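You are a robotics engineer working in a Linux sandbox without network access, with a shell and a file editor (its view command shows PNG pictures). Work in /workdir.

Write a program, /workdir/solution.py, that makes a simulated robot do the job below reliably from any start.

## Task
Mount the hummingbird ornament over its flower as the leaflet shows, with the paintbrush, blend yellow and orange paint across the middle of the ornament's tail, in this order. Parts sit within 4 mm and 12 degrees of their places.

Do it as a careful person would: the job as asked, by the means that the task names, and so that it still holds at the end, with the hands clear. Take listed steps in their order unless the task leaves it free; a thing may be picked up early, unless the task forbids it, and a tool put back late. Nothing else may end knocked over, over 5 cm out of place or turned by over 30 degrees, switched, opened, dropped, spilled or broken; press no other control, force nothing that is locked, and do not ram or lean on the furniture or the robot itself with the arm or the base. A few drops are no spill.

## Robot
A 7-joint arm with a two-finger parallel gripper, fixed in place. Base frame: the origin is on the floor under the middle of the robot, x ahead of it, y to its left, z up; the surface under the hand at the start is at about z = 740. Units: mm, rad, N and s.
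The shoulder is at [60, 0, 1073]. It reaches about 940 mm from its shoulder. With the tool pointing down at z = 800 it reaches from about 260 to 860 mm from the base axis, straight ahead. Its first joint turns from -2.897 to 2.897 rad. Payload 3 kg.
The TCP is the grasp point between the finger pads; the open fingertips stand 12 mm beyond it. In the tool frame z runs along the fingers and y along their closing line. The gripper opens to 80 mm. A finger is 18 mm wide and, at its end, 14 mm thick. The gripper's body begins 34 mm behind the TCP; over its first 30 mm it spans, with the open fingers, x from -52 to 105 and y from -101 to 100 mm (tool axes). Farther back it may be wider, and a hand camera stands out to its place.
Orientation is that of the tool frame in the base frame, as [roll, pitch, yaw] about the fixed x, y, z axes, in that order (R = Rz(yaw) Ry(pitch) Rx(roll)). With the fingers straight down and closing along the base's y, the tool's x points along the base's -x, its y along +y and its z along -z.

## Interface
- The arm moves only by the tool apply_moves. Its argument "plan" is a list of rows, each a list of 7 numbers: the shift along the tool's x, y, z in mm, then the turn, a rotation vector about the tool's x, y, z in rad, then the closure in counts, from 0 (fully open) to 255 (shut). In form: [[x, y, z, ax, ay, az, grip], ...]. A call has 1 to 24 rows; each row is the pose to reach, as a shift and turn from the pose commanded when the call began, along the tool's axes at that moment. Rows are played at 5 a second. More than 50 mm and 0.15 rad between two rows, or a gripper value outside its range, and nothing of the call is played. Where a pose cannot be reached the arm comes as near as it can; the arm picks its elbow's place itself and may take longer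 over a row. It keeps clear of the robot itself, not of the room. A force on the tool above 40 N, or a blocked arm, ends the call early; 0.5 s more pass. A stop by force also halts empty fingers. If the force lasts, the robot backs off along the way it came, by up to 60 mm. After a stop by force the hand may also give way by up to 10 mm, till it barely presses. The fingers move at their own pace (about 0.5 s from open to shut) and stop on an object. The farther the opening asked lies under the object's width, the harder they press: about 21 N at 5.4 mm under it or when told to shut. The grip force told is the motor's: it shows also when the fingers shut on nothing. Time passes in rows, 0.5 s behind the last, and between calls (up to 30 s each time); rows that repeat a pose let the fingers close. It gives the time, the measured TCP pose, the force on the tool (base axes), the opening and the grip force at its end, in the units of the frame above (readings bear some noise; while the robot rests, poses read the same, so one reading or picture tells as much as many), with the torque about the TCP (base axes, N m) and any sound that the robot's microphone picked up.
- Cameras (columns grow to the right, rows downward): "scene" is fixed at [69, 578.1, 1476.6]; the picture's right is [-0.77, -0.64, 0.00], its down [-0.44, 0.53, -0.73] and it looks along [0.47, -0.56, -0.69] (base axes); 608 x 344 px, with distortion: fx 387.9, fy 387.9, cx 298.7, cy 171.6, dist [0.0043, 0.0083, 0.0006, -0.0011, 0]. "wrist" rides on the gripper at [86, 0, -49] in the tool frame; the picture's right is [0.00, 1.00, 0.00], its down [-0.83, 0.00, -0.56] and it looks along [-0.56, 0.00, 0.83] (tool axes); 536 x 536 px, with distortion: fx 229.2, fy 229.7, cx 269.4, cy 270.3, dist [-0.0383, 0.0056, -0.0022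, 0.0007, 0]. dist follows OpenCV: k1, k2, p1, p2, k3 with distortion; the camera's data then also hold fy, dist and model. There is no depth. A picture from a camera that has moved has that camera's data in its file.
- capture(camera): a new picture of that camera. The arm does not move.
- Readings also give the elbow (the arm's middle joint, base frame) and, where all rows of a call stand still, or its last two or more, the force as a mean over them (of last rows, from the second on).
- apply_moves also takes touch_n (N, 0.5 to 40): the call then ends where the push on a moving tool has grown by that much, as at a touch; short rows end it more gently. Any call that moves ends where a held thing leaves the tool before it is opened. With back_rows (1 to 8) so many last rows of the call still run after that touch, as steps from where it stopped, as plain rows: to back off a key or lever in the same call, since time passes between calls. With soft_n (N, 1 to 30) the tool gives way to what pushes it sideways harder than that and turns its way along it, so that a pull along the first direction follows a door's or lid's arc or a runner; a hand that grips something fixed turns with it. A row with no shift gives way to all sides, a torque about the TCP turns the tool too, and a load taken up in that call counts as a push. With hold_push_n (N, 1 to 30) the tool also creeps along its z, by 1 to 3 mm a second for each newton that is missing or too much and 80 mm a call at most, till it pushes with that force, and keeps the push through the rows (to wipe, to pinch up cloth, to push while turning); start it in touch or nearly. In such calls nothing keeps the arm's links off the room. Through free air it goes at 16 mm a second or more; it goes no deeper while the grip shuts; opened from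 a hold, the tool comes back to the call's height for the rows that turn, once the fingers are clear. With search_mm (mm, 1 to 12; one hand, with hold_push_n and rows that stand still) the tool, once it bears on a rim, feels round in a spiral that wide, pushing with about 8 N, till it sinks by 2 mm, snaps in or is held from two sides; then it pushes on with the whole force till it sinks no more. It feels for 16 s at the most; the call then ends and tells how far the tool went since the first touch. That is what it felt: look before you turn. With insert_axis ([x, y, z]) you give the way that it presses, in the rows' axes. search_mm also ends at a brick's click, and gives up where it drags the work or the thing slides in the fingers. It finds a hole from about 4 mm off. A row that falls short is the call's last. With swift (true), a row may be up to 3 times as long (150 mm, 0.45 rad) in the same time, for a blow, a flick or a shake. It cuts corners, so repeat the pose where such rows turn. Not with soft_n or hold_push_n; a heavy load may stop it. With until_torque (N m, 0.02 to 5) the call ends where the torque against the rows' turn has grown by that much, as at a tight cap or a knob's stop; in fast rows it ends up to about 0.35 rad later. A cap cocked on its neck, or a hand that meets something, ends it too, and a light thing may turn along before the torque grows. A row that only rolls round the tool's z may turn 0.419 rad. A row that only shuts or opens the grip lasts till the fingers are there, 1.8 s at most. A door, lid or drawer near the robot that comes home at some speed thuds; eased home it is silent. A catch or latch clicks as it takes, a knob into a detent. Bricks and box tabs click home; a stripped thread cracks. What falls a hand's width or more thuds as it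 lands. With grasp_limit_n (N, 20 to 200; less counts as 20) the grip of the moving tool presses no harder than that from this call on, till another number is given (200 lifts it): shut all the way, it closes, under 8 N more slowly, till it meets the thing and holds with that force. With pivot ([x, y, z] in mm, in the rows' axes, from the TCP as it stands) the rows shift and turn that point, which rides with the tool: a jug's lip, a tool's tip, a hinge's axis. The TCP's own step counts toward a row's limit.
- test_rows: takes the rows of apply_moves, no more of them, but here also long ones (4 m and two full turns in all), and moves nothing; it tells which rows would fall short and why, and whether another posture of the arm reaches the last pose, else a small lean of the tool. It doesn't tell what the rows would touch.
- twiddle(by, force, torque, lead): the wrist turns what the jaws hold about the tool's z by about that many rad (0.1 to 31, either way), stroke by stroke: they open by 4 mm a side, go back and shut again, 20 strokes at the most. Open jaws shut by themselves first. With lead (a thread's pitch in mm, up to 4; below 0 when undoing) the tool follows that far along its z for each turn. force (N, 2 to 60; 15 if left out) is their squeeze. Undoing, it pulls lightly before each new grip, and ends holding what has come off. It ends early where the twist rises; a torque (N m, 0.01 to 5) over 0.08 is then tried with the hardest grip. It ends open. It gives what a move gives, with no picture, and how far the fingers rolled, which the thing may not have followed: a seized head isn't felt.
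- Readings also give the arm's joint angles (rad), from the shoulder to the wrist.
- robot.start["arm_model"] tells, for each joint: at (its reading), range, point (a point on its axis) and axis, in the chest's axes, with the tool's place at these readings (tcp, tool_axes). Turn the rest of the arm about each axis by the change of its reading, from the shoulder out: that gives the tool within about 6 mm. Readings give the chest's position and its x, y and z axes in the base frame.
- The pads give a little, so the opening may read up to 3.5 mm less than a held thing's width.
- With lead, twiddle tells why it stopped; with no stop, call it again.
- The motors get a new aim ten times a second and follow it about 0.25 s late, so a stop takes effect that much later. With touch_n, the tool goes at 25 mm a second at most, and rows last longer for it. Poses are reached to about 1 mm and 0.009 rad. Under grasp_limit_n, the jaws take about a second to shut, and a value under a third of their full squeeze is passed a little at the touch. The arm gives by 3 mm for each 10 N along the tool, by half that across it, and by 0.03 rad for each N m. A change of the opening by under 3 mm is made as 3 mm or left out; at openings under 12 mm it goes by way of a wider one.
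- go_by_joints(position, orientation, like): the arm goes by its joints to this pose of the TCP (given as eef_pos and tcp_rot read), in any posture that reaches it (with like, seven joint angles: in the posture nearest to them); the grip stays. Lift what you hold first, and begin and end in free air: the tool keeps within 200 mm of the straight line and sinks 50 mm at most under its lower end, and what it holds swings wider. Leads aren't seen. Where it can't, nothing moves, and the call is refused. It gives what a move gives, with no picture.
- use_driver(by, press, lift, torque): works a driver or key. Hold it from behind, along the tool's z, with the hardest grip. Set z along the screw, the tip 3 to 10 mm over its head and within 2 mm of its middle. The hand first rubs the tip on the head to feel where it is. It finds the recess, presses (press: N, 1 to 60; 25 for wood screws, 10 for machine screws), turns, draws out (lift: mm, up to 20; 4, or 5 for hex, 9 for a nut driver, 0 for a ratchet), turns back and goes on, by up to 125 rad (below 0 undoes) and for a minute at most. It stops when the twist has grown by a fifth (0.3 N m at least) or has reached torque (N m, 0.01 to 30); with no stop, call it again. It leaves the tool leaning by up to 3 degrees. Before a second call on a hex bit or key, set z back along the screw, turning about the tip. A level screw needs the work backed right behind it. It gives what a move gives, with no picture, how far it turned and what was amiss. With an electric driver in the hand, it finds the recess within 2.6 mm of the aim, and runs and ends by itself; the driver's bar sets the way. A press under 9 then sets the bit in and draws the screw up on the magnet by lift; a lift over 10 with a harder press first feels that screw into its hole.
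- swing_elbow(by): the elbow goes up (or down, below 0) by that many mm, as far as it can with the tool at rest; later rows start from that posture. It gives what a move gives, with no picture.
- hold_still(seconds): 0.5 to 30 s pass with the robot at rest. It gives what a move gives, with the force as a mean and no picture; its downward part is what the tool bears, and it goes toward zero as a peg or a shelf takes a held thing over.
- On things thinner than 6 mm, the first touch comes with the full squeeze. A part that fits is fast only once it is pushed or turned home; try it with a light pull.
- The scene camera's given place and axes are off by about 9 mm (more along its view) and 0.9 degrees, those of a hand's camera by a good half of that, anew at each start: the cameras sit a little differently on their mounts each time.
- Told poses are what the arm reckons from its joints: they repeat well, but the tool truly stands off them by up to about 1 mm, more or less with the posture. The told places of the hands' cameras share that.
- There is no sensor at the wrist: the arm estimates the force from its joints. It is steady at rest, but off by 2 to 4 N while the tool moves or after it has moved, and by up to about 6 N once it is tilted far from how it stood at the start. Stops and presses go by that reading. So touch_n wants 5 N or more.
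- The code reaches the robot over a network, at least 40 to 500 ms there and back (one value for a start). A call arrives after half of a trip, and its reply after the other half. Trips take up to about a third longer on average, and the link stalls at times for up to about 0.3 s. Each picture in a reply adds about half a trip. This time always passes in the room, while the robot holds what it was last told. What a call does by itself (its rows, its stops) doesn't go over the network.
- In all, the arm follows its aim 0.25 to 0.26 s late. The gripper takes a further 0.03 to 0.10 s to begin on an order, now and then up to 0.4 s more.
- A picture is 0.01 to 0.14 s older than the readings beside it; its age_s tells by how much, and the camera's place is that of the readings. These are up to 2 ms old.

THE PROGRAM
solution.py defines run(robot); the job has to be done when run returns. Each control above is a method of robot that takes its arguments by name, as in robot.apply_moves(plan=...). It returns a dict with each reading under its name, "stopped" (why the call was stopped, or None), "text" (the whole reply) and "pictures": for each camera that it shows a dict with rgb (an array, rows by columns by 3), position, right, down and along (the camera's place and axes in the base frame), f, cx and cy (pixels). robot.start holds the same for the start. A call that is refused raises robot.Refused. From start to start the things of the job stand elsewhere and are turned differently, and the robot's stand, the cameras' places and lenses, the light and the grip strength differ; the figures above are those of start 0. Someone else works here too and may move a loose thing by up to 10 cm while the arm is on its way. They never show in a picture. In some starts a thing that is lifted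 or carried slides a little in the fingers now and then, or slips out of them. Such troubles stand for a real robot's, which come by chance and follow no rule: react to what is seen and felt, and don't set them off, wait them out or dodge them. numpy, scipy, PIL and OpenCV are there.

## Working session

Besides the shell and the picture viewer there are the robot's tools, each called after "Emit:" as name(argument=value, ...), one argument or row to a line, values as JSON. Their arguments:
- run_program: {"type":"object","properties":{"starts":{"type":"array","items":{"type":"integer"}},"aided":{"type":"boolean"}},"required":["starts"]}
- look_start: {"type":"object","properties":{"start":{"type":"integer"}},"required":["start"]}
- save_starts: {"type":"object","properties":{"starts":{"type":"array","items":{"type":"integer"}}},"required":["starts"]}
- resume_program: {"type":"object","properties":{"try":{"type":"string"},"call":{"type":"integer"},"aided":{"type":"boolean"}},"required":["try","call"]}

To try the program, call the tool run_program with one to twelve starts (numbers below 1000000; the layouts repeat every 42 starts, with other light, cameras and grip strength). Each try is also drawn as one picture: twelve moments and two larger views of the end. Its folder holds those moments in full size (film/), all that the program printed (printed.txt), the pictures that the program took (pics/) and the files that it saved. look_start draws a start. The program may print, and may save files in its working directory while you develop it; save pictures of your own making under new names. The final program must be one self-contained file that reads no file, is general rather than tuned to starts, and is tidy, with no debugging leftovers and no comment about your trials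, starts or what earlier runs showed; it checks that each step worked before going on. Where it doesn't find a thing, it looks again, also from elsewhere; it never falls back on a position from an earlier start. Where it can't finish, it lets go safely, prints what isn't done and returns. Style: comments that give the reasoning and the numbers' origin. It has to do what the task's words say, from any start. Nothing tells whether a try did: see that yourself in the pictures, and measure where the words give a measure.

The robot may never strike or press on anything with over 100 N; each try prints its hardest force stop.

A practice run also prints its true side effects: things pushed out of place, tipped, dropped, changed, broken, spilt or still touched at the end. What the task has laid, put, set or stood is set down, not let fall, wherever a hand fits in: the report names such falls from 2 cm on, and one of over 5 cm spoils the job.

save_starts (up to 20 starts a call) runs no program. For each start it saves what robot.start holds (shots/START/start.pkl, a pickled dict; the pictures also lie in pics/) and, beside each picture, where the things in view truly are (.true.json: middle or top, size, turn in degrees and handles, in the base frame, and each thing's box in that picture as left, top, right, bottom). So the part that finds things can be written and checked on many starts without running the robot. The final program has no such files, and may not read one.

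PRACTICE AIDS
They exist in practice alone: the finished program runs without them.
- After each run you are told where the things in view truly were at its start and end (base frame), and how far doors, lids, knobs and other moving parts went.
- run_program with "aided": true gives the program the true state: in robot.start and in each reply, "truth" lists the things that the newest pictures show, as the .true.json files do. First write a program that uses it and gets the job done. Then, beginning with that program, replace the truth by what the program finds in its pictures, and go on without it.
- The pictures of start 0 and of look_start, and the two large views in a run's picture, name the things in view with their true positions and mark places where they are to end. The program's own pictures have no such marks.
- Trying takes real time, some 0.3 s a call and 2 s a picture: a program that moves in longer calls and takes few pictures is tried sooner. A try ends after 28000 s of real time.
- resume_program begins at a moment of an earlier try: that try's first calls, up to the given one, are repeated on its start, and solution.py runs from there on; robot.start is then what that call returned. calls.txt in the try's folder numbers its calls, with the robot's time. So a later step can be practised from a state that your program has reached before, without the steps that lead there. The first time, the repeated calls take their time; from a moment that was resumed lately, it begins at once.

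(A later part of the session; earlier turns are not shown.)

```bash
cd /workdir && wc -l src/*.py && cat src/75_job.py
```

```text
  169 src/10_geom.py
  110 src/20_room.py
  253 src/30_vision.py
  184 src/40_shapes.py
   46 src/45_stances.py
  212 src/50_colour.py
   85 src/55_held.py
   85 src/60_arm.py
  125 src/70_scene.py
  137 src/72_grasps.py
  308 src/75_job.py
  196 src/80_mount.py
   15 src/90_run.py
 1925 total


# ---------------------------------------------------------------------------------------------
# Looking for things
# ---------------------------------------------------------------------------------------------

class Finder:
    def __init__(self, robot):
        self.arm = Arm(robot)
        self.scene = Scene(robot.start["pictures"]["scene"]["position"])
        self.held = self.grasp = self.grip = None       # grip: the held thing's pose in the tool frame
        self.lost_at = {}

    def room(self):
        points, gap = self.scene.cloud(), self.arm.gap
        load = (SHAPES[self.held], self.grip) if self.held else None
        return lambda T: clearance(T, gap, points, load)

    def go(self, T):
        self.arm.go(T, self.room())

    def load(self, view):
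        return [(SHAPES[self.held], view.tool @ self.grip)] if self.held else []

    def look(self):
        view = self.arm.look()
        if view.mount.calibrated:
            self.scene.watch(view, self.load(view))
        return view

    def look_aside(self, view):
        """Blanks the held thing out of a view that is to be searched for others."""
        for shape, T in self.load(view):
            view.unhidden()[cv2.dilate(view.silhouette(shape.pieces, T), np.ones((9, 9), np.uint8)) > 0] = 0
        return view

    def look_at(self, target, distance=170, tilt=10, side=0):
        """A picture from as near to the given distance and angles (degrees) as the arm gets."""
        outward, options = heading(target - SHOULDER), []
        for a, t, extra in itertools.product(range(-180, 180, 15), range(0, 80, 10), (0, 40, 90, 160)):
            T = self.arm.aimed_at(target, distance + extra, outward + a * DEG, t * DEG)
            options.append((abs(wrap((a - side) * DEG)) + abs(t - tilt) / 40 + extra / 80 + strain(T), T))
        room = self.room()
        for cost, T in sorted(options, key=lambda option: option[0]):
            if cost < 10 and room(T) > 22 and find_route(self.arm.pose, T, room):
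                self.go(T)
                return self.look_aside(self.look())
        raise Setback("no place to look from")

    def overview(self):
        """Pictures of the whole table, taken from high above all things."""
        azimuth = heading(self.arm.pose[:3, 3] - SHOULDER)
        first = apply(shift(SHOULDER[0], 0, TABLE) @ turn(azimuth * Z), 470 * X)
        self.go(self.arm.aimed_at(first, 480, azimuth, 10 * DEG))
        views, visited = [self.look_aside(self.arm.look())], [first]
        while True:
            targets = [target for target in survey_targets(Evidence(views))
                       if np.linalg.norm(visited - target[0], axis=1).min() > 60]
            if not targets:
                return views
            place, azimuth, tilt = min(targets, key=lambda t: np.linalg.norm(t[0] - visited[-1]))
            visited.append(place)
            T = self.arm.aimed_at(place, 420, azimuth, tilt)
            if self.room()(T) > 30:
                self.go(T)
                views.append(self.look_aside(self.arm.look()))

    def get_bearings(self):
        """Charts the table, calibrates the hand camera on the plinth, and charts it again."""
        scene, views = self.scene, self.overview()
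        scene.chart(views)
        for name in ("leaflet", "plinth"):
            if name not in scene.poses:
                raise Setback(f"the {name} is not to be seen")
        scene.add_wall()
        close = [self.look_at(scene.middle("plinth") + 10 * Z, *angles) for angles in [
            (220, 20, -60), (150, 10, -90), (150, 45, 0), (150, 10, 90), (160, 40, 60)]]
        T = scene.poses["plinth"]
        wide = [view for view in views
                if sample(view.unhidden(), view.project(apply(T, PLINTH.corners))).min() > 0.9]
        # From far to near, since the camera's error shifts the nearest pictures most.
        T, _ = calibrate(wide + close[:1], PLINTH, T)
        T, support = calibrate(wide + close, PLINTH, T)
        if support < 0.7:
            self.arm.mount.error = np.eye(4)
            raise Setback("the hand camera could not be calibrated")
        self.arm.mount.calibrated = True
        scene.chart(views + close)
        scene.note("plinth", T)

    def find(self, name):
        """Gets a thing's pose from close pictures: at its last place, then all over the table."""
        scene, shape = self.scene, SHAPES[name]
        near = scene.middle(name) if name in scene.poses else self.lost_at.pop(name, None)
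        for _ in range(3):
            views = []
            for tilt, side in [] if near is None else [(15, 0), (40, 60), (40, -60)]:
                views.append(self.look_at(near, 175, tilt, side))
                T, quality = self.refit(name, views)
                # A leaf on its back looks much like one the right way up, so both are tried.
                if quality < 0.8 or shape is LEAF:
                    T, quality = max((T, quality), scene.seek(name, views, near, 200), key=lambda e: e[1])
                if quality > GOOD:
                    near = apply(T, shape.middle)
                    # Height and tilt have to be triangulated.
                    if len(views) == 3 or (quality > 0.8 and (len(views) == 2 or name in ALWAYS_FLAT)):
                        scene.note(name, T)
                        return
            T, quality = scene.seek(name, self.overview())
            near = apply(T, shape.middle) if quality > GOOD - 0.15 else None
        raise Setback(f"the {name} is not to be found")

    @staticmethod
    def stands(name, T):
        return name in ALWAYS_FLAT or (name not in ("bird", "brush") and upright(T) and T[2, 3] < TABLE + 7)

    def refit(self, name, views):
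        """Refines a known pose; one view cannot tell height and tilt, so it leaves them."""
        T = self.scene.poses.get(name)
        if T is None:
            return None, 0.0
        freedom = FLAT if len(views) == 1 or self.stands(name, T) else FREE
        return settle(Evidence(views, self.scene.known(name)), SHAPES[name], T, freedom, views)


# ---------------------------------------------------------------------------------------------
# Taking and putting down. A use is a function that gives the cost of a grasp for the step that
# follows the taking; inf where that grasp will not do.
# ---------------------------------------------------------------------------------------------

class Handler(Finder):
    def fetch(self, name, use):
        """Takes a thing in a way that suits the use. Where it lies so that no such grasp is to be
        had, it is first put down nearer, or nearer to upright."""
        for _ in range(5):
            self.find(name)
            options = self.grasp_options(name)
            best, choice = 10, None
            for cost, grasp in options:
                if grasp.cost < MOVING_ONLY and cost < best and (total := cost + use(grasp)) < best:
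                    best, choice = total, grasp
            if choice is not None:
                return self.take(name, choice)
            if options:
                self.move(name, options, use)
            else:
                self.make_room(name)
        raise Setback(f"the {name} cannot be held as it has to be")

    def grasp_options(self, name, *ignored):
        """The grasps that can be had of a thing as it lies, (cost, grasp), the cheapest first."""
        T, shape, points = self.scene.poses[name], SHAPES[name], self.scene.cloud(name, *ignored)
        options = [(grasp.cost + pose_cost(T @ entry(grasp), grasp, points), grasp)
                   for grasp in grasps_of(shape) + skew_grasps_of(shape)]
        return sorted((option for option in options if option[0] < math.inf), key=lambda option: option[0])

    def move(self, name, options, use):
        grasp, T = self.plan_resting(name, options, use)
        self.take(name, grasp)
        self.put_down(T)

    def make_room(self, name):
        """Moves away another of the loose parts, if that is what keeps the hand from a thing."""
        for other in SEATS:
            if other in self.scene.poses and other not in self.scene.mounted + [name] and self.grasp_options(name, other):
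                self.find(other)
                return self.move(other, self.grasp_options(other), lambda grasp: 0.0)
        raise Setback(f"the hand cannot get at the {name}")

    def free_places(self, name, count=3):
        """Clear places on the table where the arm is nimble, the nearest to the plinth first."""
        scene = self.scene
        places = grid(range(-700, 701, 25), range(-700, 701, 25), TABLE)
        radius = np.linalg.norm((places - SHOULDER)[:, :2], axis=1)
        keep = (np.abs(radius - 520) < 140) & scene.on_table(places, 110) & (np.abs(np.arctan2(
            places[:, 1], places[:, 0])) < 110 * DEG)
        places, radius = places[keep], radius[keep]
        room = KDTree(scene.cloud(name)[:, :2]).query(places[:, :2])[0] - SHAPES[name].radius
        costs = (np.linalg.norm(places - scene.poses["plinth"][:3, 3], axis=1) / 5 + np.abs(radius - 520) / 3
                 - np.minimum(room, 110) + 1000 * (room < 20))
        chosen = []
        for _ in range(count):
            chosen.append(places[costs.argmin()])
            costs[np.linalg.norm(places - chosen[-1], axis=1) < 100] = math.inf
        return chosen

    def plan_resting(self, name, options, use):
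        """Picks one of the options (cost, grasp), and a pose on the table to put the thing in.
        Best is one from which it can be taken for the use; else it should end nearer upright."""
        scene, shape, points = self.scene, SHAPES[name], self.scene.cloud(name)
        useful = [grasp for grasp in grasps_of(shape) if grasp.cost < 1 and use(grasp) < 10]
        levels = [(0.0, 0.0, self.free_places(name))]
        if "block" in scene.poses and shape in (LEAF, FLOWER):
            # Beside the drying block the hand can tilt farther, as it takes to turn a thing over.
            levels.append((1.0, BLOCK_TOP, apply(scene.poses["block"], [(-70, 0, 0), (-30, 0, 0)])))
        plans = []
        for stance, (cost, level, places) in itertools.product(stances_of(shape), levels):
            start, end = shift(z=level) @ stance.pose, shift(z=level) @ stance.rest
            holds = [option for option in options if fits_over_table(start @ option[1].tool, option[1])]
            if holds:
                onward = [grasp for grasp in useful if fits_over_table(end @ grasp.tool, grasp)]
                cost += 0.3 * stance.fall + (0 if onward else 6 - 2 * end[2, 2])
                plans.append((cost, start, places, holds[:12], onward[::1 + len(onward) // 12] * (stance.fall < 0.1)))
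        best, choice = math.inf, None
        for least, start, places, holds, onward in sorted(plans, key=lambda plan: plan[0]):
            for place, yaw in itertools.product(places, YAWS[::3]):
                if least + holds[0][0] + 0.8 >= best:
                    break
                T = shift(*place[:2]) @ yaw @ start
                cost, grasp = min(((least + cost + pose_cost(T @ grasp.tool, grasp, points), grasp)
                                   for cost, grasp in holds), key=lambda option: option[0])
                if onward and cost < best:
                    cost += min([5] + [pose_cost(T @ other.tool, other, points) for other in onward])
                if cost < best:
                    best, choice = cost, (grasp, T)
        if choice is None:
            raise Setback(f"no way to move the {name}")
        return choice

    def take(self, name, grasp):
        arm, scene = self.arm, self.scene
        planned = scene.poses[name]
        arm.set_gap(grasp.opening)
        self.go(planned @ entry(grasp) @ shift(z=-APPROACH))
        view = self.look()
        T, quality = self.refit(name, [view])
        distance, angle = difference(T, planned)
        if quality < GOOD - 0.1 or distance > 8 or angle > 12 * DEG:
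            raise Setback(f"the {name} is not where it was")
        scene.note(name, T)
        goal = scene.poses[name] @ entry(grasp)
        way = line(view.tool, goal @ shift(z=-30), 8) + line(goal @ shift(z=-30), goal, 3)
        arm.play(way, view.tool, touch_n=8)
        if difference(arm.pose, goal)[0] > 3:
            arm.slide(arm.pose @ shift(z=-30))
            raise Setback(f"the fingers met something on their way to the {name}")
        # Closing centres the part between the pads and lines it up with them; the rest of the
        # arm's error stays in the grip.
        error = inverse(goal) @ arm.look().tool
        arm.set_gap(0, grasp_limit_n=GRIP_FORCE)
        self.grip = inverse(grasp.tool @ shift(error[0, 3], 0, error[2, 3]) @ turn(rotvec(error)[1] * Y))
        self.held, self.grasp = name, grasp
        del scene.poses[name]
        if not max(grasp.width - 5, EMPTY) < arm.gap < grasp.width + 3.5:
            self.let_go()
            raise Setback(f"the fingers did not close on the {name}")
        self.lift(20)

    def lift(self, guided):
        """Straight up: slowly over the length that a seat may guide it, then till it is clear."""
        start, room = self.arm.pose, self.room()
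        top = next((h for h in range(int(guided) + 20, 100, 10) if room(shift(z=h) @ start) > 10), guided + 20)
        slow_end = shift(z=guided) @ start
        if not self.arm.play(line(start, slow_end, 3) + line(slow_end, shift(z=top) @ start, 8)):
            raise Setback(f"the {self.held} did not come up")

    def check_grip(self, view, height=None):
        """Sees how the held thing sits in the fingers now."""
        if self.arm.gap < EMPTY:
            raise Setback(f"the {self.held} has slipped out")
        grip, quality = HeldPart(view, SHAPES[self.held], self.grip, self.scene.known()).fit(height)
        if quality < 0.45:
            raise Regrip(f"the {self.held} is not as it should be in the fingers")
        self.grip = grip

    def put_down(self, T):
        """Lowers the held thing into a pose till it touches, and lets go."""
        arm = self.arm
        self.go(shift(z=30) @ T @ inverse(self.grip))
        view = self.look()
        try:
            self.check_grip(view)
        except Regrip:
            pass        # however it sits, the touch ends the way down
        goal = T @ inverse(self.grip)
        if height_of(HAND_BOXES, goal) < 2:
            goal = shift(z=-30) @ view.tool
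        # The way ends 3 mm low, or where the fingertips would meet the table.
        low = shift(z=-min(3.0, height_of(finger_boxes(self.grasp.opening), goal) - 0.5)) @ goal
        over = shift(z=12) @ low
        arm.play(line(view.tool, over, 4) + line(over, low, 1), view.tool, touch_n=5.5)
        self.let_go()

    def lay_aside(self, use):
        name = self.held
        self.put_down(self.plan_resting(name, [(0.0, self.present_grasp())], use)[1])

    def present_grasp(self):
        return self.grasp._replace(tool=inverse(self.grip))

    def let_go(self):
        """Opens the fingers and draws the hand back along them."""
        arm = self.arm
        self.scene.note(self.held, arm.pose @ self.grip)
        self.held = None
        arm.set_gap(self.grasp.opening)
        start = arm.pose
        arm.play(line(start, start @ shift(z=-20), 4) + line(start @ shift(z=-20), start @ shift(z=-APPROACH), 9),
                 touch_n=12)

    def take_stock(self):
        """After a setback: if the fingers are empty, the thing lies somewhere below them."""
        self.arm.wait()
        if self.held and self.arm.gap < EMPTY:
            self.lost_at[self.held] = np.r_[(self.arm.pose @ self.grip)[:2, 3], TABLE]
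            self.held = None
        if self.room()(self.arm.pose) < 10:
            self.arm.slide(shift(z=25) @ self.arm.pose, 4, touch_n=10)
```

```bash
cd /workdir && cat src/80_mount.py src/90_run.py
```

```text
# ---------------------------------------------------------------------------------------------
# Mounting the parts
# ---------------------------------------------------------------------------------------------

HOVER = 12.0        # from this high the camera sees under the part to the mouth of its seat
# The seats have 1 mm of play, so tries 0.8 mm apart leave no gap. The tries reach farther along
# the camera's view, where a picture tells least.
TRIES = sorted(grid(np.arange(-3, 4) * 0.8, np.arange(-2, 3) * 0.8, 0), key=lambda p: math.hypot(p[0], 1.4 * p[1]))


class Assembler(Handler):
    def seat_pose(self, name, height=0.0):
        """Where a part belongs, or so much farther up its holder. The holder's measured pose
        gives the place, the plinth the turn."""
        seat = SEATS[name]
        T = self.scene.poses[seat.holder] @ shift(z=height) @ seat.place
        return T if seat.holder == "plinth" else pose(T[:3, 3], (self.seat_pose(seat.holder) @ seat.place)[:3, :3])

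    def tool_at(self, name, way, height):
        return self.seat_pose(name, height) @ way @ inverse(self.grip)

    def height_over_seat(self, name, way):
        return (self.arm.pose @ self.grip @ inverse(way))[2, 3] - self.seat_pose(name)[2, 3]

    def ways_in(self, name, grasp, points, margin=2.0):
        """How a part can be mounted with a grasp, the cheapest first: (cost, turn, height of the
        release). The palm may meet the stem before a leaf is down; the leaf then slides the rest."""
        ways, seat = [], SEATS[name]
        for way in seat.turns:
            T = self.seat_pose(name) @ way @ grasp.tool
            if T[2, 2] > 0.1 or clearance(shift(z=seat.travel + HOVER + 10) @ T, grasp.width, points) < margin + 2:
                ways.append((math.inf, way, 0))
                continue
            ways.append(min(((pose_cost(shift(z=early) @ T, grasp, points, margin) + 0.05 * early, way, early)
                             for early in ((0, 3, 6, 9, 12) if SHAPES[name] is LEAF else (0,))),
                            key=lambda option: option[0]))
        if name == "flower":
            # Its eight petals do not tell how its square socket lies, so two turns are needed.
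            pairs = [[a, b] for a, b in zip(ways, ways[1:] + ways[:1])]
            return sorted(min(pairs, key=lambda pair: pair[0][0] + pair[1][0]), key=lambda option: -option[0])
        return [min(ways, key=lambda option: option[0])]

    def mounting_use(self, name):
        points, costs = self.scene.cloud(name), {}

        def use(grasp):
            key = grasp.tool.tobytes()
            if key not in costs:
                costs[key] = self.ways_in(name, grasp, points)[0][0]
            return costs[key]

        return use

    def sight(self, name, views, T, spread, starts):
        """Fits a thing near a pose; returns its pose and the share of its outline that is seen.

        Parallel edges are easily taken for each other, so the fit is begun from several sides:
        from the pose itself, and from each of the starts (changes of it) both ways."""
        hiding = self.scene.known(name) + self.load(views[-1])
        fits = [fit(views, SHAPES[name], T, spread, T, hiding, (4, 3, 2, 2), start)
                for start in [np.zeros(6), *starts, *np.negative(starts)]]
        return max([(fits[0][0], fits[0][1] + 0.04)] + fits[1:], key=lambda option: option[1])

    def sight_plinth(self, view):
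        T, support = self.sight("plinth", [view], self.scene.poses["plinth"], (2, 2, 0, 0, 0, 0.03), 4 * np.eye(6)[:2])
        if support > 0.6:
            self.scene.note("plinth", T)
        return support > 0.6

    def sight_holder(self, name, view):
        """Updates plinth and holder from the picture that also shows the held part, so that the
        camera's remaining error is the same for both. False if the holder's top is not seen."""
        scene, holder = self.scene, SEATS[name].holder
        if not self.sight_plinth(view):
            self.find("plinth")
            raise Setback("the plinth was not where it had been")
        if holder == "plinth":
            return True
        whole = in_sight(view, apply(scene.poses[holder], SHAPES[holder].marks[-1]), self.load(view)).all()
        if whole:
            # Post and stem have 1 mm of play in holes 16 mm deep, so they may lean by 3.5 degrees.
            T, support = self.sight(holder, [view], self.seat_pose(holder), (0.5, 0.5, 0, 0.03, 0.03, 0.05),
                                    0.04 * np.eye(6)[3:5])
        else:
            T, support = self.sight(holder, [view], scene.poses[holder], (0.3, 0.3, 0, 0.008, 0.008, 0.02), [])
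        if support > 0.6:
            scene.poses[holder] = T
        return whole and support > 0.6

    def approach(self, name, way):
        """Stops high up and to one side, where the held part cannot hide its holder."""
        high, room = self.tool_at(name, way, SEATS[name].travel + 45), self.room()
        aside = unit(np.cross(Z, apply(high, self.arm.mount.told[:3, 3]) - high[:3, 3]))
        self.go(max((pose(side * aside) @ high for side in (35, -35)), key=lambda T: min(room(T), 30) - strain(T)))
        view = self.look()
        self.check_grip(view)
        if not self.sight_holder(name, view):
            self.confirm(SEATS[name].holder)
        self.go(self.tool_at(name, way, SEATS[name].travel + HOVER + 5))

    def align(self, name, way):
        """Brings the held part over the mouth of its seat; returns the tool's pose."""
        for _ in range(5):
            view = self.look()
            self.check_grip(view)
            self.sight_holder(name, view)
            goal = self.tool_at(name, way, SEATS[name].travel + HOVER)
            distance, angle = difference(view.tool @ self.grip, goal @ self.grip)
            if distance < 1.2 and angle < 1.5 * DEG:
                return view.tool
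            if min(map(self.room(), line(view.tool, goal, 8))) < 2:
                raise Regrip(f"the {name} has turned too far in the fingers")
            self.arm.slide(goal, 4, view.tool)
        raise Setback(f"the {name} could not be lined up")

    def try_mouth(self, name, way, offset, origin):
        """Lowers the part through the mouth of its seat. If it meets the rim, it comes back up
        and the height of that touch is returned."""
        arm, travel = self.arm, SEATS[name].travel
        over, inside = (pose(offset) @ self.tool_at(name, way, travel + h) for h in (2.5, -4.5))
        # At 0.8 mm a row, the arm's lag adds only some 3 N to a touch.
        arm.play(line(origin, over, 2.5, 0.06) + line(over, inside, 0.8), origin, touch_n=6)
        if arm.gap < EMPTY:
            raise Setback(f"the {name} has slipped out")
        height = self.height_over_seat(name, way) - travel
        if height < -3:
            return None
        arm.slide(shift(z=3) @ arm.pose, 1.5)
        return height

    def enter(self, name, ways):
        """Finds the seat's mouth by eye, and where that misses, by feel; returns the way that fits."""
        arm, travel = self.arm, SEATS[name].travel
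        self.approach(name, ways[0][1])
        for offsets in (TRIES[:1], TRIES[:5], TRIES[5:13]):
            for _, way, early in ways:
                origin = self.align(name, way)
                for offset in offsets:
                    sight = turn(heading(apply(origin, arm.mount.told[:3, 3]) - origin[:3, 3]) * Z)
                    touch = self.try_mouth(name, way, apply(sight, offset), origin)
                    if touch is None:
                        return way, early
                    view = arm.look()
                    origin = view.tool
                    # The touch tells how far from the camera the part is, which no picture does.
                    felt = (arm.pose @ self.grip)[2, 3] - touch if abs(touch) < 2.5 else None
                    self.check_grip(view, felt if len(offsets) == 1 else None)
                arm.slide(shift(z=HOVER - 3) @ arm.pose, 4)
        raise Regrip(f"the {name} does not find its seat")

    def push_home(self, name, way, early):
        """Down along the holder, which now guides the part: till it bears, or to the release height."""
        for force in (7, 12):
            left = self.height_over_seat(name, way)
            if left > early + 2.5:
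                down = self.seat_pose(name, early or -4)[:3, 3] - self.seat_pose(name, left)[:3, 3]
                self.arm.slide(pose(down) @ self.arm.pose, 1.5, touch_n=force)

    def confirm(self, name):
        """Looks whether a part sits in its seat. If not, it and what rests on it count as loose."""
        scene, views, T, support = self.scene, [], None, 0.0
        for side in (None, 70, -70, 0):
            view = (self.look() if side is None else
                    self.look_at(apply(self.seat_pose(name), SHAPES[name].middle), 150, 50, side))
            if not self.sight_plinth(view):
                continue
            views.append(view)
            T, support = self.sight(name, views, self.seat_pose(name), (1, 1, 3, 0.05, 0.05, 0.1), 2 * np.eye(6)[:3])
            distance, angle = difference(T, self.seat_pose(name))
            # The task's 4 mm and 12 degrees, less what one picture, or several, may be off.
            if support > 0.6 and distance < 2.5 + 0.3 * len(views) and angle < (8 + 0.7 * len(views)) * DEG:
                scene.poses[name] = self.seat_pose(name)
                scene.mounted += [name] * (name not in scene.mounted)
                return
        scene.poses[name] = T if support > 0.6 else self.seat_pose(name)
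        scene.mounted = [part for part in scene.mounted if name not in (part, SEATS[part].holder)]
        raise Setback(f"the {name} does not sit in its place")

    def mount(self, name):
        if self.held not in (None, name):
            self.lay_aside(self.mounting_use(self.held))
        if self.held is None:
            self.fetch(name, self.mounting_use(name))
        try:
            ways = self.ways_in(name, self.present_grasp(), self.scene.cloud(), 0.3)
            if ways[0][0] == math.inf:
                raise Regrip(f"the {name} cannot be mounted as it is held")
            way, early = self.enter(name, ways)
        except Regrip:
            self.lay_aside(self.mounting_use(name))
            raise
        self.push_home(name, way, early)
        self.let_go()
        self.confirm(name)


def run(robot):
    job = Assembler(robot)
    job.get_bearings()
    for _ in range(24):
        missing = [name for name in SEATS if name not in job.scene.mounted]
        if not missing:
            break
        try:
            job.mount(missing[0])
        except Setback as why:
            print("SETBACK", why)
            job.take_stock()
    job.look_at(job.scene.middle("plinth") + 60 * Z, 200, 50)
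```

```bash
cd /workdir && cat src/10_geom.py src/20_room.py src/40_shapes.py
```

```text
import collections
import functools
import itertools
import math

import cv2
import numpy as np
from scipy.spatial import ConvexHull, KDTree
from scipy.spatial.transform import Rotation

# Lengths are in mm, angles in rad, and a pose is a 4 x 4 matrix in the base frame.
DEG = math.pi / 180
TABLE = 740.0
X, Y, Z = np.eye(3)


class Setback(Exception):
    """A step did not work out; the caller may look again and retry."""


class Regrip(Setback):
    """The held thing has to be put down and taken anew."""


# ---------------------------------------------------------------------------------------------
# Geometry
# ---------------------------------------------------------------------------------------------

def unit(v):
    v = np.asarray(v, float)
    return v / np.maximum(np.linalg.norm(v, axis=-1, keepdims=True), 1e-12)


def pose(p=(0, 0, 0), rotation=None):
    T = np.eye(4)
    T[:3, 3] = p
    if rotation is not None:
        T[:3, :3] = rotation
    return T


def shift(x=0.0, y=0.0, z=0.0):
    return pose((x, y, z))


def turn(vector):
    return pose(rotation=cv2.Rodrigues(np.asarray(vector, float))[0])


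def inverse(T):
    return pose(-T[:3, :3].T @ T[:3, 3], T[:3, :3].T)


def apply(T, points):
    return np.asarray(points, float) @ T[:3, :3].T + T[:3, 3]


def rotvec(T):
    return Rotation.from_matrix(T[:3, :3]).as_rotvec()


def difference(A, B):
    """Distance and angle between two poses."""
    return np.linalg.norm(A[:3, 3] - B[:3, 3]), np.linalg.norm(rotvec(inverse(A) @ B))


def between(A, B, share):
    T = A @ turn(share * rotvec(inverse(A) @ B))
    T[:3, 3] = A[:3, 3] + share * (B[:3, 3] - A[:3, 3])
    return T


def line(A, B, step, turn_step=0.1):
    """Poses from A (left out) to B, at most a step apart."""
    distance, angle = difference(A, B)
    n = max(1, math.ceil(distance / step), math.ceil(angle / turn_step))
    return [between(A, B, k / n) for k in range(1, n + 1)]


def heading(v):
    return math.atan2(v[1], v[0])


def angle_between(a, b):
    return math.atan2(np.linalg.norm(np.cross(a, b)), np.dot(a, b))


def wrap(angle):
    return (angle + math.pi) % (2 * math.pi) - math.pi


def frame(p, z_axis, y_axis):
    """The pose at p with this z axis and a y axis as near as possible to the given one."""
    z = unit(z_axis)
    x = unit(np.cross(y_axis, z))
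    return pose(p, np.c_[x, np.cross(z, x), z])


# Fingers straight down, camera on the side of the base's -x.
DOWN = pose(rotation=np.diag([-1.0, 1.0, -1.0]))


# ---------------------------------------------------------------------------------------------
# Kinematics. The link lengths are those of robot.start["arm_model"], turned back to zero
# readings. The third joint is held at zero, which is the elbow-up posture.
# ---------------------------------------------------------------------------------------------

SHOULDER = np.array([60.0, 0.0, 1073.0])
UPPER, FORE, ELBOW_OFFSET, WRIST_OFFSET, WRIST_TO_TCP = 316.0, 384.0, 82.5, 88.0, 207.0
# Inside the joints' ranges, and clear of the stretched elbow (0.467) and straight wrist (0).
JOINT_LOW = np.array([-2.6, -1.0, -1.0, 0.55, -2.4, 0.22, -3.55])
JOINT_HIGH = np.array([2.6, 1.65, 1.0, 2.92, 2.4, 3.0, 1.98])
# Work is planned within those limits; corrections and routes may pass them by this much.
JOINT_SLACK = np.array([0.1, 0.1, 0.1, 0.05, 0.1, 0.1, 0.08])


def forward(q):
    T = pose(SHOULDER) @ turn(q[0] * Z) @ turn(q[1] * Y) @ turn(q[2] * Z)
    T = T @ shift(ELBOW_OFFSET, 0, UPPER) @ turn(q[3] * Y) @ shift(-ELBOW_OFFSET, 0, FORE)
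    T = T @ turn(q[4] * Z) @ turn(q[5] * Y) @ shift(-WRIST_OFFSET, 0, WRIST_TO_TCP)
    return T @ turn(q[6] * Z)


def posture(T):
    """Joint angles, elbow and wrist centre for a tool pose; None if it is out of reach.

    The wrist centre stands off the tool's axis towards the forearm, and the forearm's
    direction follows from the wrist centre, so the two are iterated."""
    upper, fore = math.hypot(UPPER, ELBOW_OFFSET), math.hypot(FORE, ELBOW_OFFSET)
    upper_kink, fore_kink = math.atan2(ELBOW_OFFSET, UPPER), math.atan2(ELBOW_OFFSET, FORE)
    z = T[:3, 2]
    hub = T[:3, 3] - WRIST_TO_TCP * z - SHOULDER
    side = -unit(hub - (hub @ z) * z)
    for _ in range(20):
        wrist = hub + WRIST_OFFSET * side
        reach, q1 = np.linalg.norm(wrist), heading(wrist)
        cosine = (reach ** 2 - upper ** 2 - fore ** 2) / (2 * upper * fore)
        bend = math.acos(max(-1.0, min(1.0, cosine)))
        lean = (math.acos(wrist[2] / reach)
                - math.atan2(fore * math.sin(bend), upper + fore * math.cos(bend)))
        q2, q4 = lean - upper_kink, bend + upper_kink + fore_kink
        out = np.array([math.cos(q1), math.sin(q1), 0.0])
        forearm = math.sin(q2 + q4) * out + math.cos(q2 + q4) * Z
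        change = -unit(forearm - (forearm @ z) * z) - side
        if change @ change < 1e-8:
            break
        side = unit(side + 0.8 * change)
    else:
        return None
    across = np.array([-out[1], out[0], 0.0])
    q5 = math.atan2(z @ across, z @ (math.cos(q2 + q4) * out - math.sin(q2 + q4) * Z))
    q6 = math.acos(max(-1.0, min(1.0, forearm @ z)))
    middle = (JOINT_LOW[6] + JOINT_HIGH[6]) / 2
    q7 = middle + wrap(math.atan2(-side @ T[:3, 1], side @ T[:3, 0]) - middle)
    q = np.array([q1, q2, 0.0, q4, q5, q6, q7])
    if (q < JOINT_LOW - JOINT_SLACK).any() or (q > JOINT_HIGH + JOINT_SLACK).any():
        return None
    return q, SHOULDER + upper * (math.sin(lean) * out + math.cos(lean) * Z), SHOULDER + wrist


def strain(T):
    """Grows from zero as a pose nears a joint's end, the stretched elbow or a straight wrist."""
    found = posture(T)
    if found is None:
        return math.inf
    q = found[0]
    margin = np.minimum(q - JOINT_LOW, JOINT_HIGH - q)
    return float(np.sum(np.maximum(0, 1 - margin / 0.35) ** 2) + 0.2 * max(0.0, abs(q[4]) - 0.8)
                 + 10 * (margin < 0).any())


# ---------------------------------------------------------------------------------------------
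# Keeping clear. Things are clouds of surface points, the hand is a set of boxes in the tool
# frame (low and high corner, from its outline in the scene camera), the arm a few capsules.
# ---------------------------------------------------------------------------------------------

HAND_BOXES = [[(-23, -102, -108), (23, 102, -34)],     # body
              [(-53, -17, -80), (-23, 17, -38)],       # block on its back
              [(23, -8, -95), (72, 8, -62)],           # camera stalk
              [(70, -15, -76), (106, 15, -44)],        # camera
              [(-46, -90, -150), (46, 100, -100)]]     # last link with its lug and cable
CORNER_BITS = np.array([[i, j, k] for i in (0, 1) for j in (0, 1) for k in (0, 1)])


def finger_boxes(gap):
    boxes = []
    for low, high in [((-9, gap / 2, -8), (9, gap / 2 + 14, 12)),
                      ((-11, gap / 2 + 1, -34), (11, gap / 2 + 25, -8))]:
        boxes += [[low, high], [(low[0], -high[1], low[2]), (high[0], -low[1], high[2])]]
    return boxes


def box_distance(boxes, points):
    """Least distance of the points from the boxes; below zero where one is inside."""
    if not len(points):
        return 100.0
    boxes = np.asarray(boxes, float)
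    out = np.maximum(boxes[:, None, 0] - points, points - boxes[:, None, 1])
    return (np.linalg.norm(np.maximum(out, 0), axis=2) + np.minimum(out.max(2), 0)).min()


def height_of(boxes, T):
    """Height of the boxes' lowest corner over the table."""
    boxes = np.asarray(boxes, float)
    corners = boxes[:, :1] + CORNER_BITS * (boxes[:, 1:] - boxes[:, :1])
    return apply(T, corners)[..., 2].min() - TABLE


def capsule_distance(a, b, radius, points):
    distance = min(a[2], b[2]) - TABLE
    if len(points):
        share = np.clip((points - a) @ (b - a) / ((b - a) @ (b - a)), 0, 1)
        distance = min(distance, np.linalg.norm(points - a - share[:, None] * (b - a), axis=1).min())
    return distance - radius


def clearance(T, gap, points, load=None, table_under_fingers=True):
    """The least room around hand, arm and load; -inf where the pose is out of reach.

    load is the held thing's (shape, pose in the tool frame)."""
    found = posture(T)
    if found is None:
        return -math.inf
    _, elbow, wrist = found
    local = apply(inverse(T), points)
    local = local[(np.abs(local - (25, 0, -30)) < (140, 150, 170)).all(1)]
    fingers = finger_boxes(gap)
    room = [box_distance(HAND_BOXES + fingers, local),
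            height_of(HAND_BOXES + (fingers if table_under_fingers else []), T)]
    if load is not None:
        shape, grip = load
        room += [box_distance(shape.boxes, apply(inverse(grip), local)),
                 apply(T @ grip, shape.corners)[:, 2].min() - TABLE]
    hub = T[:3, 3] - WRIST_TO_TCP * T[:3, 2]
    # The forearm's shell passes the wrist on one side, up to 130 mm from its centre.
    aside = 72 * unit(np.cross(T[:3, 2], wrist - hub))
    high = points[points[:, 2] > min(hub[2], wrist[2]) - 170]
    for a, b, radius in [(hub + 60 * T[:3, 2], hub - 45 * T[:3, 2], 50),
                         (wrist - aside, wrist + aside, 58), (wrist, elbow, 70),
                         (wrist - aside, elbow, 55), (wrist + aside, elbow, 55)]:
        room.append(capsule_distance(a, b, radius, high))
    return min(room)


def joint_path(start, goal):
    """Tool poses along the straight way between two postures, a row's length apart."""
    poses, last = [], forward(start)
    for share in np.linspace(0, 1, 2 + int(40 * np.abs(goal - start).max())):
        T = forward(start + share * (goal - start))
        distance, angle = difference(last, T)
        if distance > 24 or angle > 0.09:
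            poses.append(T)
            last = T
    return poses + [forward(goal)]


def find_route(start, goal, room):
    """Poses that lead from start to goal with room(pose) to spare all the way; None if none do.

    The way is up, across and down, as low as it may be. Where that is blocked, as by the
    leaflet, it goes by a pose drawn in towards the robot."""
    def ramp(T, height):
        top = shift(z=max(0.0, height - T[2, 3])) @ T
        poses = line(T, top, 20) if top[2, 3] > T[2, 3] else []
        least = min(room(T), 12) - 2.5
        return (top, poses) if room(top) >= 18 and all(room(P) >= least for P in poses) else (None, [])

    for drawn_in in (False, True):
        for height in (0, 830, 870, 910, 950, 1000, 1060):
            (a, up), (b, down) = ramp(start, height), ramp(goal, height)
            if a is None or b is None:
                continue
            stops = [posture(a)[0], posture(b)[0]]
            if drawn_in:
                stops[1:1] = [np.array([q[0], 0, 0, 2.0, 0, 1.14, q[6]]) for q in stops]
            across = [T for p, q in zip(stops, stops[1:]) for T in joint_path(p, q)]
            if all(room(T) >= 18 for T in across):
                return up + across + down[-2::-1] + ([goal] if down else [])
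    return None


# ---------------------------------------------------------------------------------------------
# The things' shapes, measured from close pictures of the hand camera. Each has its origin in
# the middle of its foot, but for the brush, whose origin is its middle.
# ---------------------------------------------------------------------------------------------

def square(x, y, half_x, half_y, z):
    return np.array([(x + i * half_x, y + j * half_y, z)
                     for i, j in [(1, 1), (-1, 1), (-1, -1), (1, -1)]], float)


def box(half_x, half_y, low, high):
    return np.vstack([square(0, 0, half_x, half_y, low), square(0, 0, half_x, half_y, high)])


def grid(xs, ys, zs):
    return np.stack(np.meshgrid(xs, ys, zs, indexing="ij"), -1).reshape(-1, 3).astype(float)


def border(half_x, half_y, z):
    return np.vstack([grid(np.linspace(-half_x, half_x, 9), [-half_y, half_y], z),
                      grid([-half_x, half_x], np.linspace(-half_y, half_y, 8)[1:-1], z)])


def rings(*sections, sides=24):
    """A solid of revolution about z from (height, radius) pairs."""
    angles = np.arange(sides) * 2 * math.pi / sides
    return np.vstack([np.c_[r * np.cos(angles), r * np.sin(angles), np.full(sides, z)]
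                      for z, r in sections])


def balls(*spheres):
    """Points on spheres (x, y, z, radius), whose convex hull is a rounded solid."""
    k = np.arange(60) + 0.5
    z = 1 - 2 * k / len(k)
    ball = np.c_[np.sqrt(1 - z * z) * np.cos(2.39996 * k), np.sqrt(1 - z * z) * np.sin(2.39996 * k), z]
    return np.vstack([np.add(s[:3], s[3] * ball) for s in spheres])


def thinned(points, spacing):
    return points[np.unique(np.round(points / spacing), axis=0, return_index=True)[1]]


class Shape:
    """Convex pieces, marks (outlines on faces that look along +z) and colour patches.

    A patch is (colour class, points, weight); one of negative weight lies just outside the
    thing, where its colour has to end. The first patch has the thing's main colour. outlined
    limits the fitted outline to so many of the pieces. solids are the pieces as they are felt,
    where that differs from their looks."""

    def __init__(self, pieces, marks=(), patches=(), spacing=5.0, outlined=None, solids=None):
        self.pieces = [piece[ConvexHull(piece).vertices] for piece in pieces]
        self.solids = solids or self.pieces
        self.marks, self.patches, self.outlined = marks, patches, outlined or len(pieces)
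        self.colour = patches[0][0] if patches else None
        self.corners = np.vstack(self.pieces)
        self.boxes = np.array([(piece.min(0), piece.max(0)) for piece in self.pieces])
        self.middle = (self.corners.min(0) + self.corners.max(0)) / 2
        self.radius = np.linalg.norm(self.corners - self.middle, axis=1).max()
        self.planes, cloud = [], [self.corners]
        for piece in self.pieces:
            hull = ConvexHull(piece)
            self.planes.append(hull.equations)
            for triangle in piece[hull.simplices]:
                longest = np.linalg.norm(triangle - np.roll(triangle, 1, 0), axis=1).max()
                n = math.ceil(1.5 * longest / spacing)
                i, j = np.triu_indices(n + 1)
                cloud.append(np.c_[i, j - i, n - j] @ triangle / n)
        self.cloud = thinned(np.vstack(cloud), spacing)

    def hides(self, T, eye, points):
        """Which lines of sight from the eye to the points pass through the shape, or graze it."""
        eye, sight = apply(inverse(T), eye), (points - eye) @ T[:3, :3]
        length = np.linalg.norm(sight, axis=1)
        hidden = np.zeros(len(points), bool)
        if (np.linalg.norm(np.cross(sight, self.middle - eye), axis=1) > (self.radius + 2) * length).all():
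            return hidden
        for planes in self.planes:
            rate = sight @ planes[:, :3].T + 1e-9
            crossing = (1.0 - planes[:, :3] @ eye - planes[:, 3]) / rate
            entry = np.where(rate < 0, crossing, 0).max(1)
            # The last 3 mm do not count, so that a thing is not hidden by what it stands on.
            hidden |= entry < np.minimum(np.where(rate > 0, crossing, 1).min(1), 1 - 3 / length)
        return hidden


PLINTH_TOP, POST_LENGTH, STEM_LENGTH, LEAF_HEIGHT = 20.0, 90.0, 68.0, 13.0
POST_HOLE, STEM_HOLE = (-35.0, 5.0), (31.0, -8.0)
PLINTH = Shape(
    [box(79.7, 44.7, 0, PLINTH_TOP)],
    [square(*POST_HOLE, 7.45, 7.45, PLINTH_TOP), square(*STEM_HOLE, 4.4, 4.4, PLINTH_TOP),
     square(0, 0, 79.7, 44.7, PLINTH_TOP)],
    [("slate", np.vstack([border(76, 41, PLINTH_TOP), border(55, 25, PLINTH_TOP)]), 1.0),
     ("slate", border(88, 53, PLINTH_TOP / 2), -0.6),
     ("black", np.vstack([square(*POST_HOLE, 4.5, 4.5, PLINTH_TOP), (*STEM_HOLE, PLINTH_TOP)]), 0.2)],
    spacing=8)

# The drying block holds post and stem upright at the start, in holes 14 mm deep.
BLOCK_TOP, POST_IN_BLOCK, STEM_IN_BLOCK = 18.0, shift(25, 0, 4), shift(75, 0, 4)
BLOCK = Shape(
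    [box(100, 30, 0, BLOCK_TOP)], [square(0, 0, 100, 30, BLOCK_TOP)],
    [("pine", np.vstack([border(96, 26, BLOCK_TOP), border(60, 14, BLOCK_TOP)]), 1.0),
     ("pine", border(108, 38, 9), -0.6)], spacing=8)
POST = Shape(
    [box(6.85, 6.85, 0, POST_LENGTH)],
    [square(0, 0, 2.8, 2.8, POST_LENGTH), square(0, 0, 6.75, 6.75, POST_LENGTH)],
    [("oak", grid([-5, 5], [-5, 5], np.linspace(3, 88, 10)), 1.0),
     ("warm", grid([-5, 5], [-5, 5], [30, 60, POST_LENGTH]), 0.3)], spacing=4)
STEM = Shape(
    [box(3.85, 3.85, 0, STEM_LENGTH)], [square(0, 0, 3.8, 3.8, STEM_LENGTH)],
    [("green", grid([-2.5, 2.5], [-2.5, 2.5], np.linspace(2, 66, 10)), 1.0)], spacing=4)

BLADE = np.array([(x, side * y, z) for side in (1, -1) for z in (0, 3.3) for x, y in [
    (8, 3.9), (11, 8.7), (15, 11.9), (20, 13.8), (25, 14.3), (31, 12.8), (37, 9.9), (50, 0.2)]])
LEAF = Shape(
    [rings((0, 10), (11.6, 10), (LEAF_HEIGHT, 8.5)), BLADE], [square(0, 0, 4.4, 4.4, LEAF_HEIGHT)],
    [("green", np.vstack([rings((2, 8.5), (11, 8), sides=8), 0.85 * BLADE[8:24] + (4, 0, 0)]), 1.0)],
    spacing=4, solids=[box(8, 8, 0, LEAF_HEIGHT), BLADE])

PETAL = np.array([(23.3, 0, 30.8), (0, 0, 15), (0, 0, 18), (10, 0, 15)] + [
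    (x, side * y, z) for side in (1, -1) for x, y, z in [(22.1, 2.7, 30.8), (17.5, 7.2, 30.8), (9.2, 3.8, 15)]])
FLOWER = Shape(
    [rings((0, 10.9), (15, 10.9))] + [apply(turn(k * 45 * DEG * Z), PETAL) for k in range(8)],
    [balls((0, 0, 23.7, 4.9))],
    [("red", rings((2, 9), (12, 9), (24, 14), (30, 18), (30, 21.5), sides=8), 1.0),
     ("yellow", square(0, 0, 2, 2, 24), 0.1)], spacing=4)

# The bird flies along +x; its origin is the lower end of its peg.
RIGHT_WING = [(9.1, -6.7, 33.5, 1.2), (14.0, -14.6, 41.6, 1.3), (15.7, -19.5, 45.4, 1.3),
              (20.1, -43.9, 66.1, 0.6), (3.3, -37.4, 61.3, 1.0), (-3.6, -31.8, 56.1, 1.2),
              (-8.7, -15.7, 41.7, 1.0), (-5.0, -5.7, 33.2, 1.0)]
LEFT_WING = [(8.5, 8.2, 33.3, 1.8), (14.5, 17.1, 41.2, 1.2), (16.4, 22.1, 44.1, 1.0),
             (18.3, 47.1, 59.3, 1.0), (2.8, 41.8, 56.7, 0.6), (-4.1, 35.1, 52.2, 1.1),
             (-9.3, 17.4, 39.9, 0.8), (-6.3, 7.2, 33.8, 0.8)]
TAIL = [(-16.7, 6.5, 32.0, 1.5), (-13.3, -6.6, 31.8, 0.8), (-23.3, 10.0, 34.2, 1.2),
        (-25.7, -10.2, 35.5, 0.6), (-34.9, 2.4, 38.9, 0.8), (-31.0, -5.0, 36.8, 0.8)]
WING_POINTS = np.vstack([0.8 * np.array(wing)[:, :3] + 0.2 * np.mean(wing, 0)[:3]
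                         for wing in (RIGHT_WING, LEFT_WING)])
BIRD = Shape(
    [balls((1.1, 0.1, 26.9, 11.9), (14.7, -0.1, 29.6, 9.4), (-11.5, 0.8, 30.5, 6.7)),
     balls((19.8, 0.2, 31.3, 9.4), (12.3, -0.2, 28.8, 9.4), (36.5, -3.5, 30.0, 0.9)),
     balls((33.2, -0.7, 29.2, 0.9), (56.6, -13.0, 27.6, 0.7)),
     balls(*RIGHT_WING), balls(*LEFT_WING), balls(*TAIL),
     balls((-31.8, 1.8, 37.2, 2.5), (-37.5, 2.4, 39.2, 1.3)), box(2.4, 2.4, 0, 18)], [],
    [("thing", np.vstack([WING_POINTS, np.array(TAIL)[:, :3] * (1, 0.7, 1), grid(0, 0, [3, 7, 11, 19]),
                          grid([-8, 4, 14], [-5, 5], [25, 33]), [(17, -41, 63.5), (16, 44, 57.5)]]), 1.0),
     ("dark", np.array([(22, 0, 33), (26, 0, 31), (31, -1, 30), (6, -34, 58), (0, -28, 53), (12, -38, 61),
                        (5, 37, 53), (-1, 30, 48), (11, 41, 56)], float), 0.4),
     ("warm", np.array([(-22, -4, 34), (-22, 5, 34), (-28, 0, 36), (-33, 2, 38), (0, 0, 4), (0, 0, 9)], float), 0.3)],
    spacing=4)

PAINTS = {"yellow": (-36, -17), "orange": (-30, 27), "blue": (7, 39), "green": (30, 7)}
DISH = Shape(
    [rings((0, 60.5), (9, 62.5))], [],
    [("dish", rings((3, 10), (7, 57), sides=16), 1.0), ("dish", rings((5, 70)), -0.6)]
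    + [(name, square(*place, 3, 3, 3), 0.15) for name, place in PAINTS.items()], spacing=8)
# The fingers may reach into it: a rim, and a floor with paint on it.
DISH.cloud = np.vstack([rings((0, 60.5), (5, 58), (9, 60), (9, 62.5), sides=90),
                        rings(*[(4, r) for r in range(6, 58, 7)], sides=48)])
REST = Shape(
    [box(45, 20, 0, 20)], [],
    [("pine", np.vstack([border(40, 16, 6), grid([-41, 41], [-15, 15], 18)]), 1.0),
     ("pine", border(55, 30, 6), -0.6)], spacing=8)

# The brush lies along x with its bristles at +x. These are flat, so that their width in a
# picture depends on the brush's roll and is no guide to their distance.
BRUSH_TIP = np.array([89.5, 0.0, 0.0])
BRUSH = Shape(
    [rings((-89.2, 2.2), (-60, 3.4), (-30, 4.2), (10, 5.0), (40, 4.5), (52, 4.2), sides=16)[:, [2, 0, 1]],
     rings((52, 4.2), (BRUSH_TIP[0], 4.2), sides=8)[:, [2, 0, 1]]],
    [grid(x, [-2.5, 2.5], z) for x, z in [(40.2, 4.2), (75.9, 2.5), (BRUSH_TIP[0], 0)]],     # ferrule and tip
    [("blue", grid(np.linspace(-86, 39, 20), [-1.5, 1.5], 0), 1.0),
     ("warm", grid(np.linspace(46, 87, 8), [-1.5, 1.5], 0), 0.4)], spacing=4, outlined=1)

# The leaflet is a card that leans back on a folded leg; its face looks along -y.
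LEAFLET_FACE = grid([-203, -190, -170, -140, -50, 50, 140, 170, 190, 203], 0, [8, 30, 70, 130])
LEAFLET = Shape(
    [np.vstack([grid([-210, 210], [-96, -92], 0), grid([-210, 210], [42, 46], 265)]),
     np.vstack([grid([-210, 210], [-60, 97], 0), grid([-210, 210], 10, 170)])], [],
    [("paper", LEAFLET_FACE @ [X, Y, (0, 0.52, 1)] - 95 * Y, 1.0),
     ("table", grid(np.linspace(-210, 210, 9), [-103, -115], 0), 0.6),
     ("table", grid([-270, -245, -228, -217, 217, 228, 245, 270], [-95, -85], 0), 0.6)], spacing=14)
```

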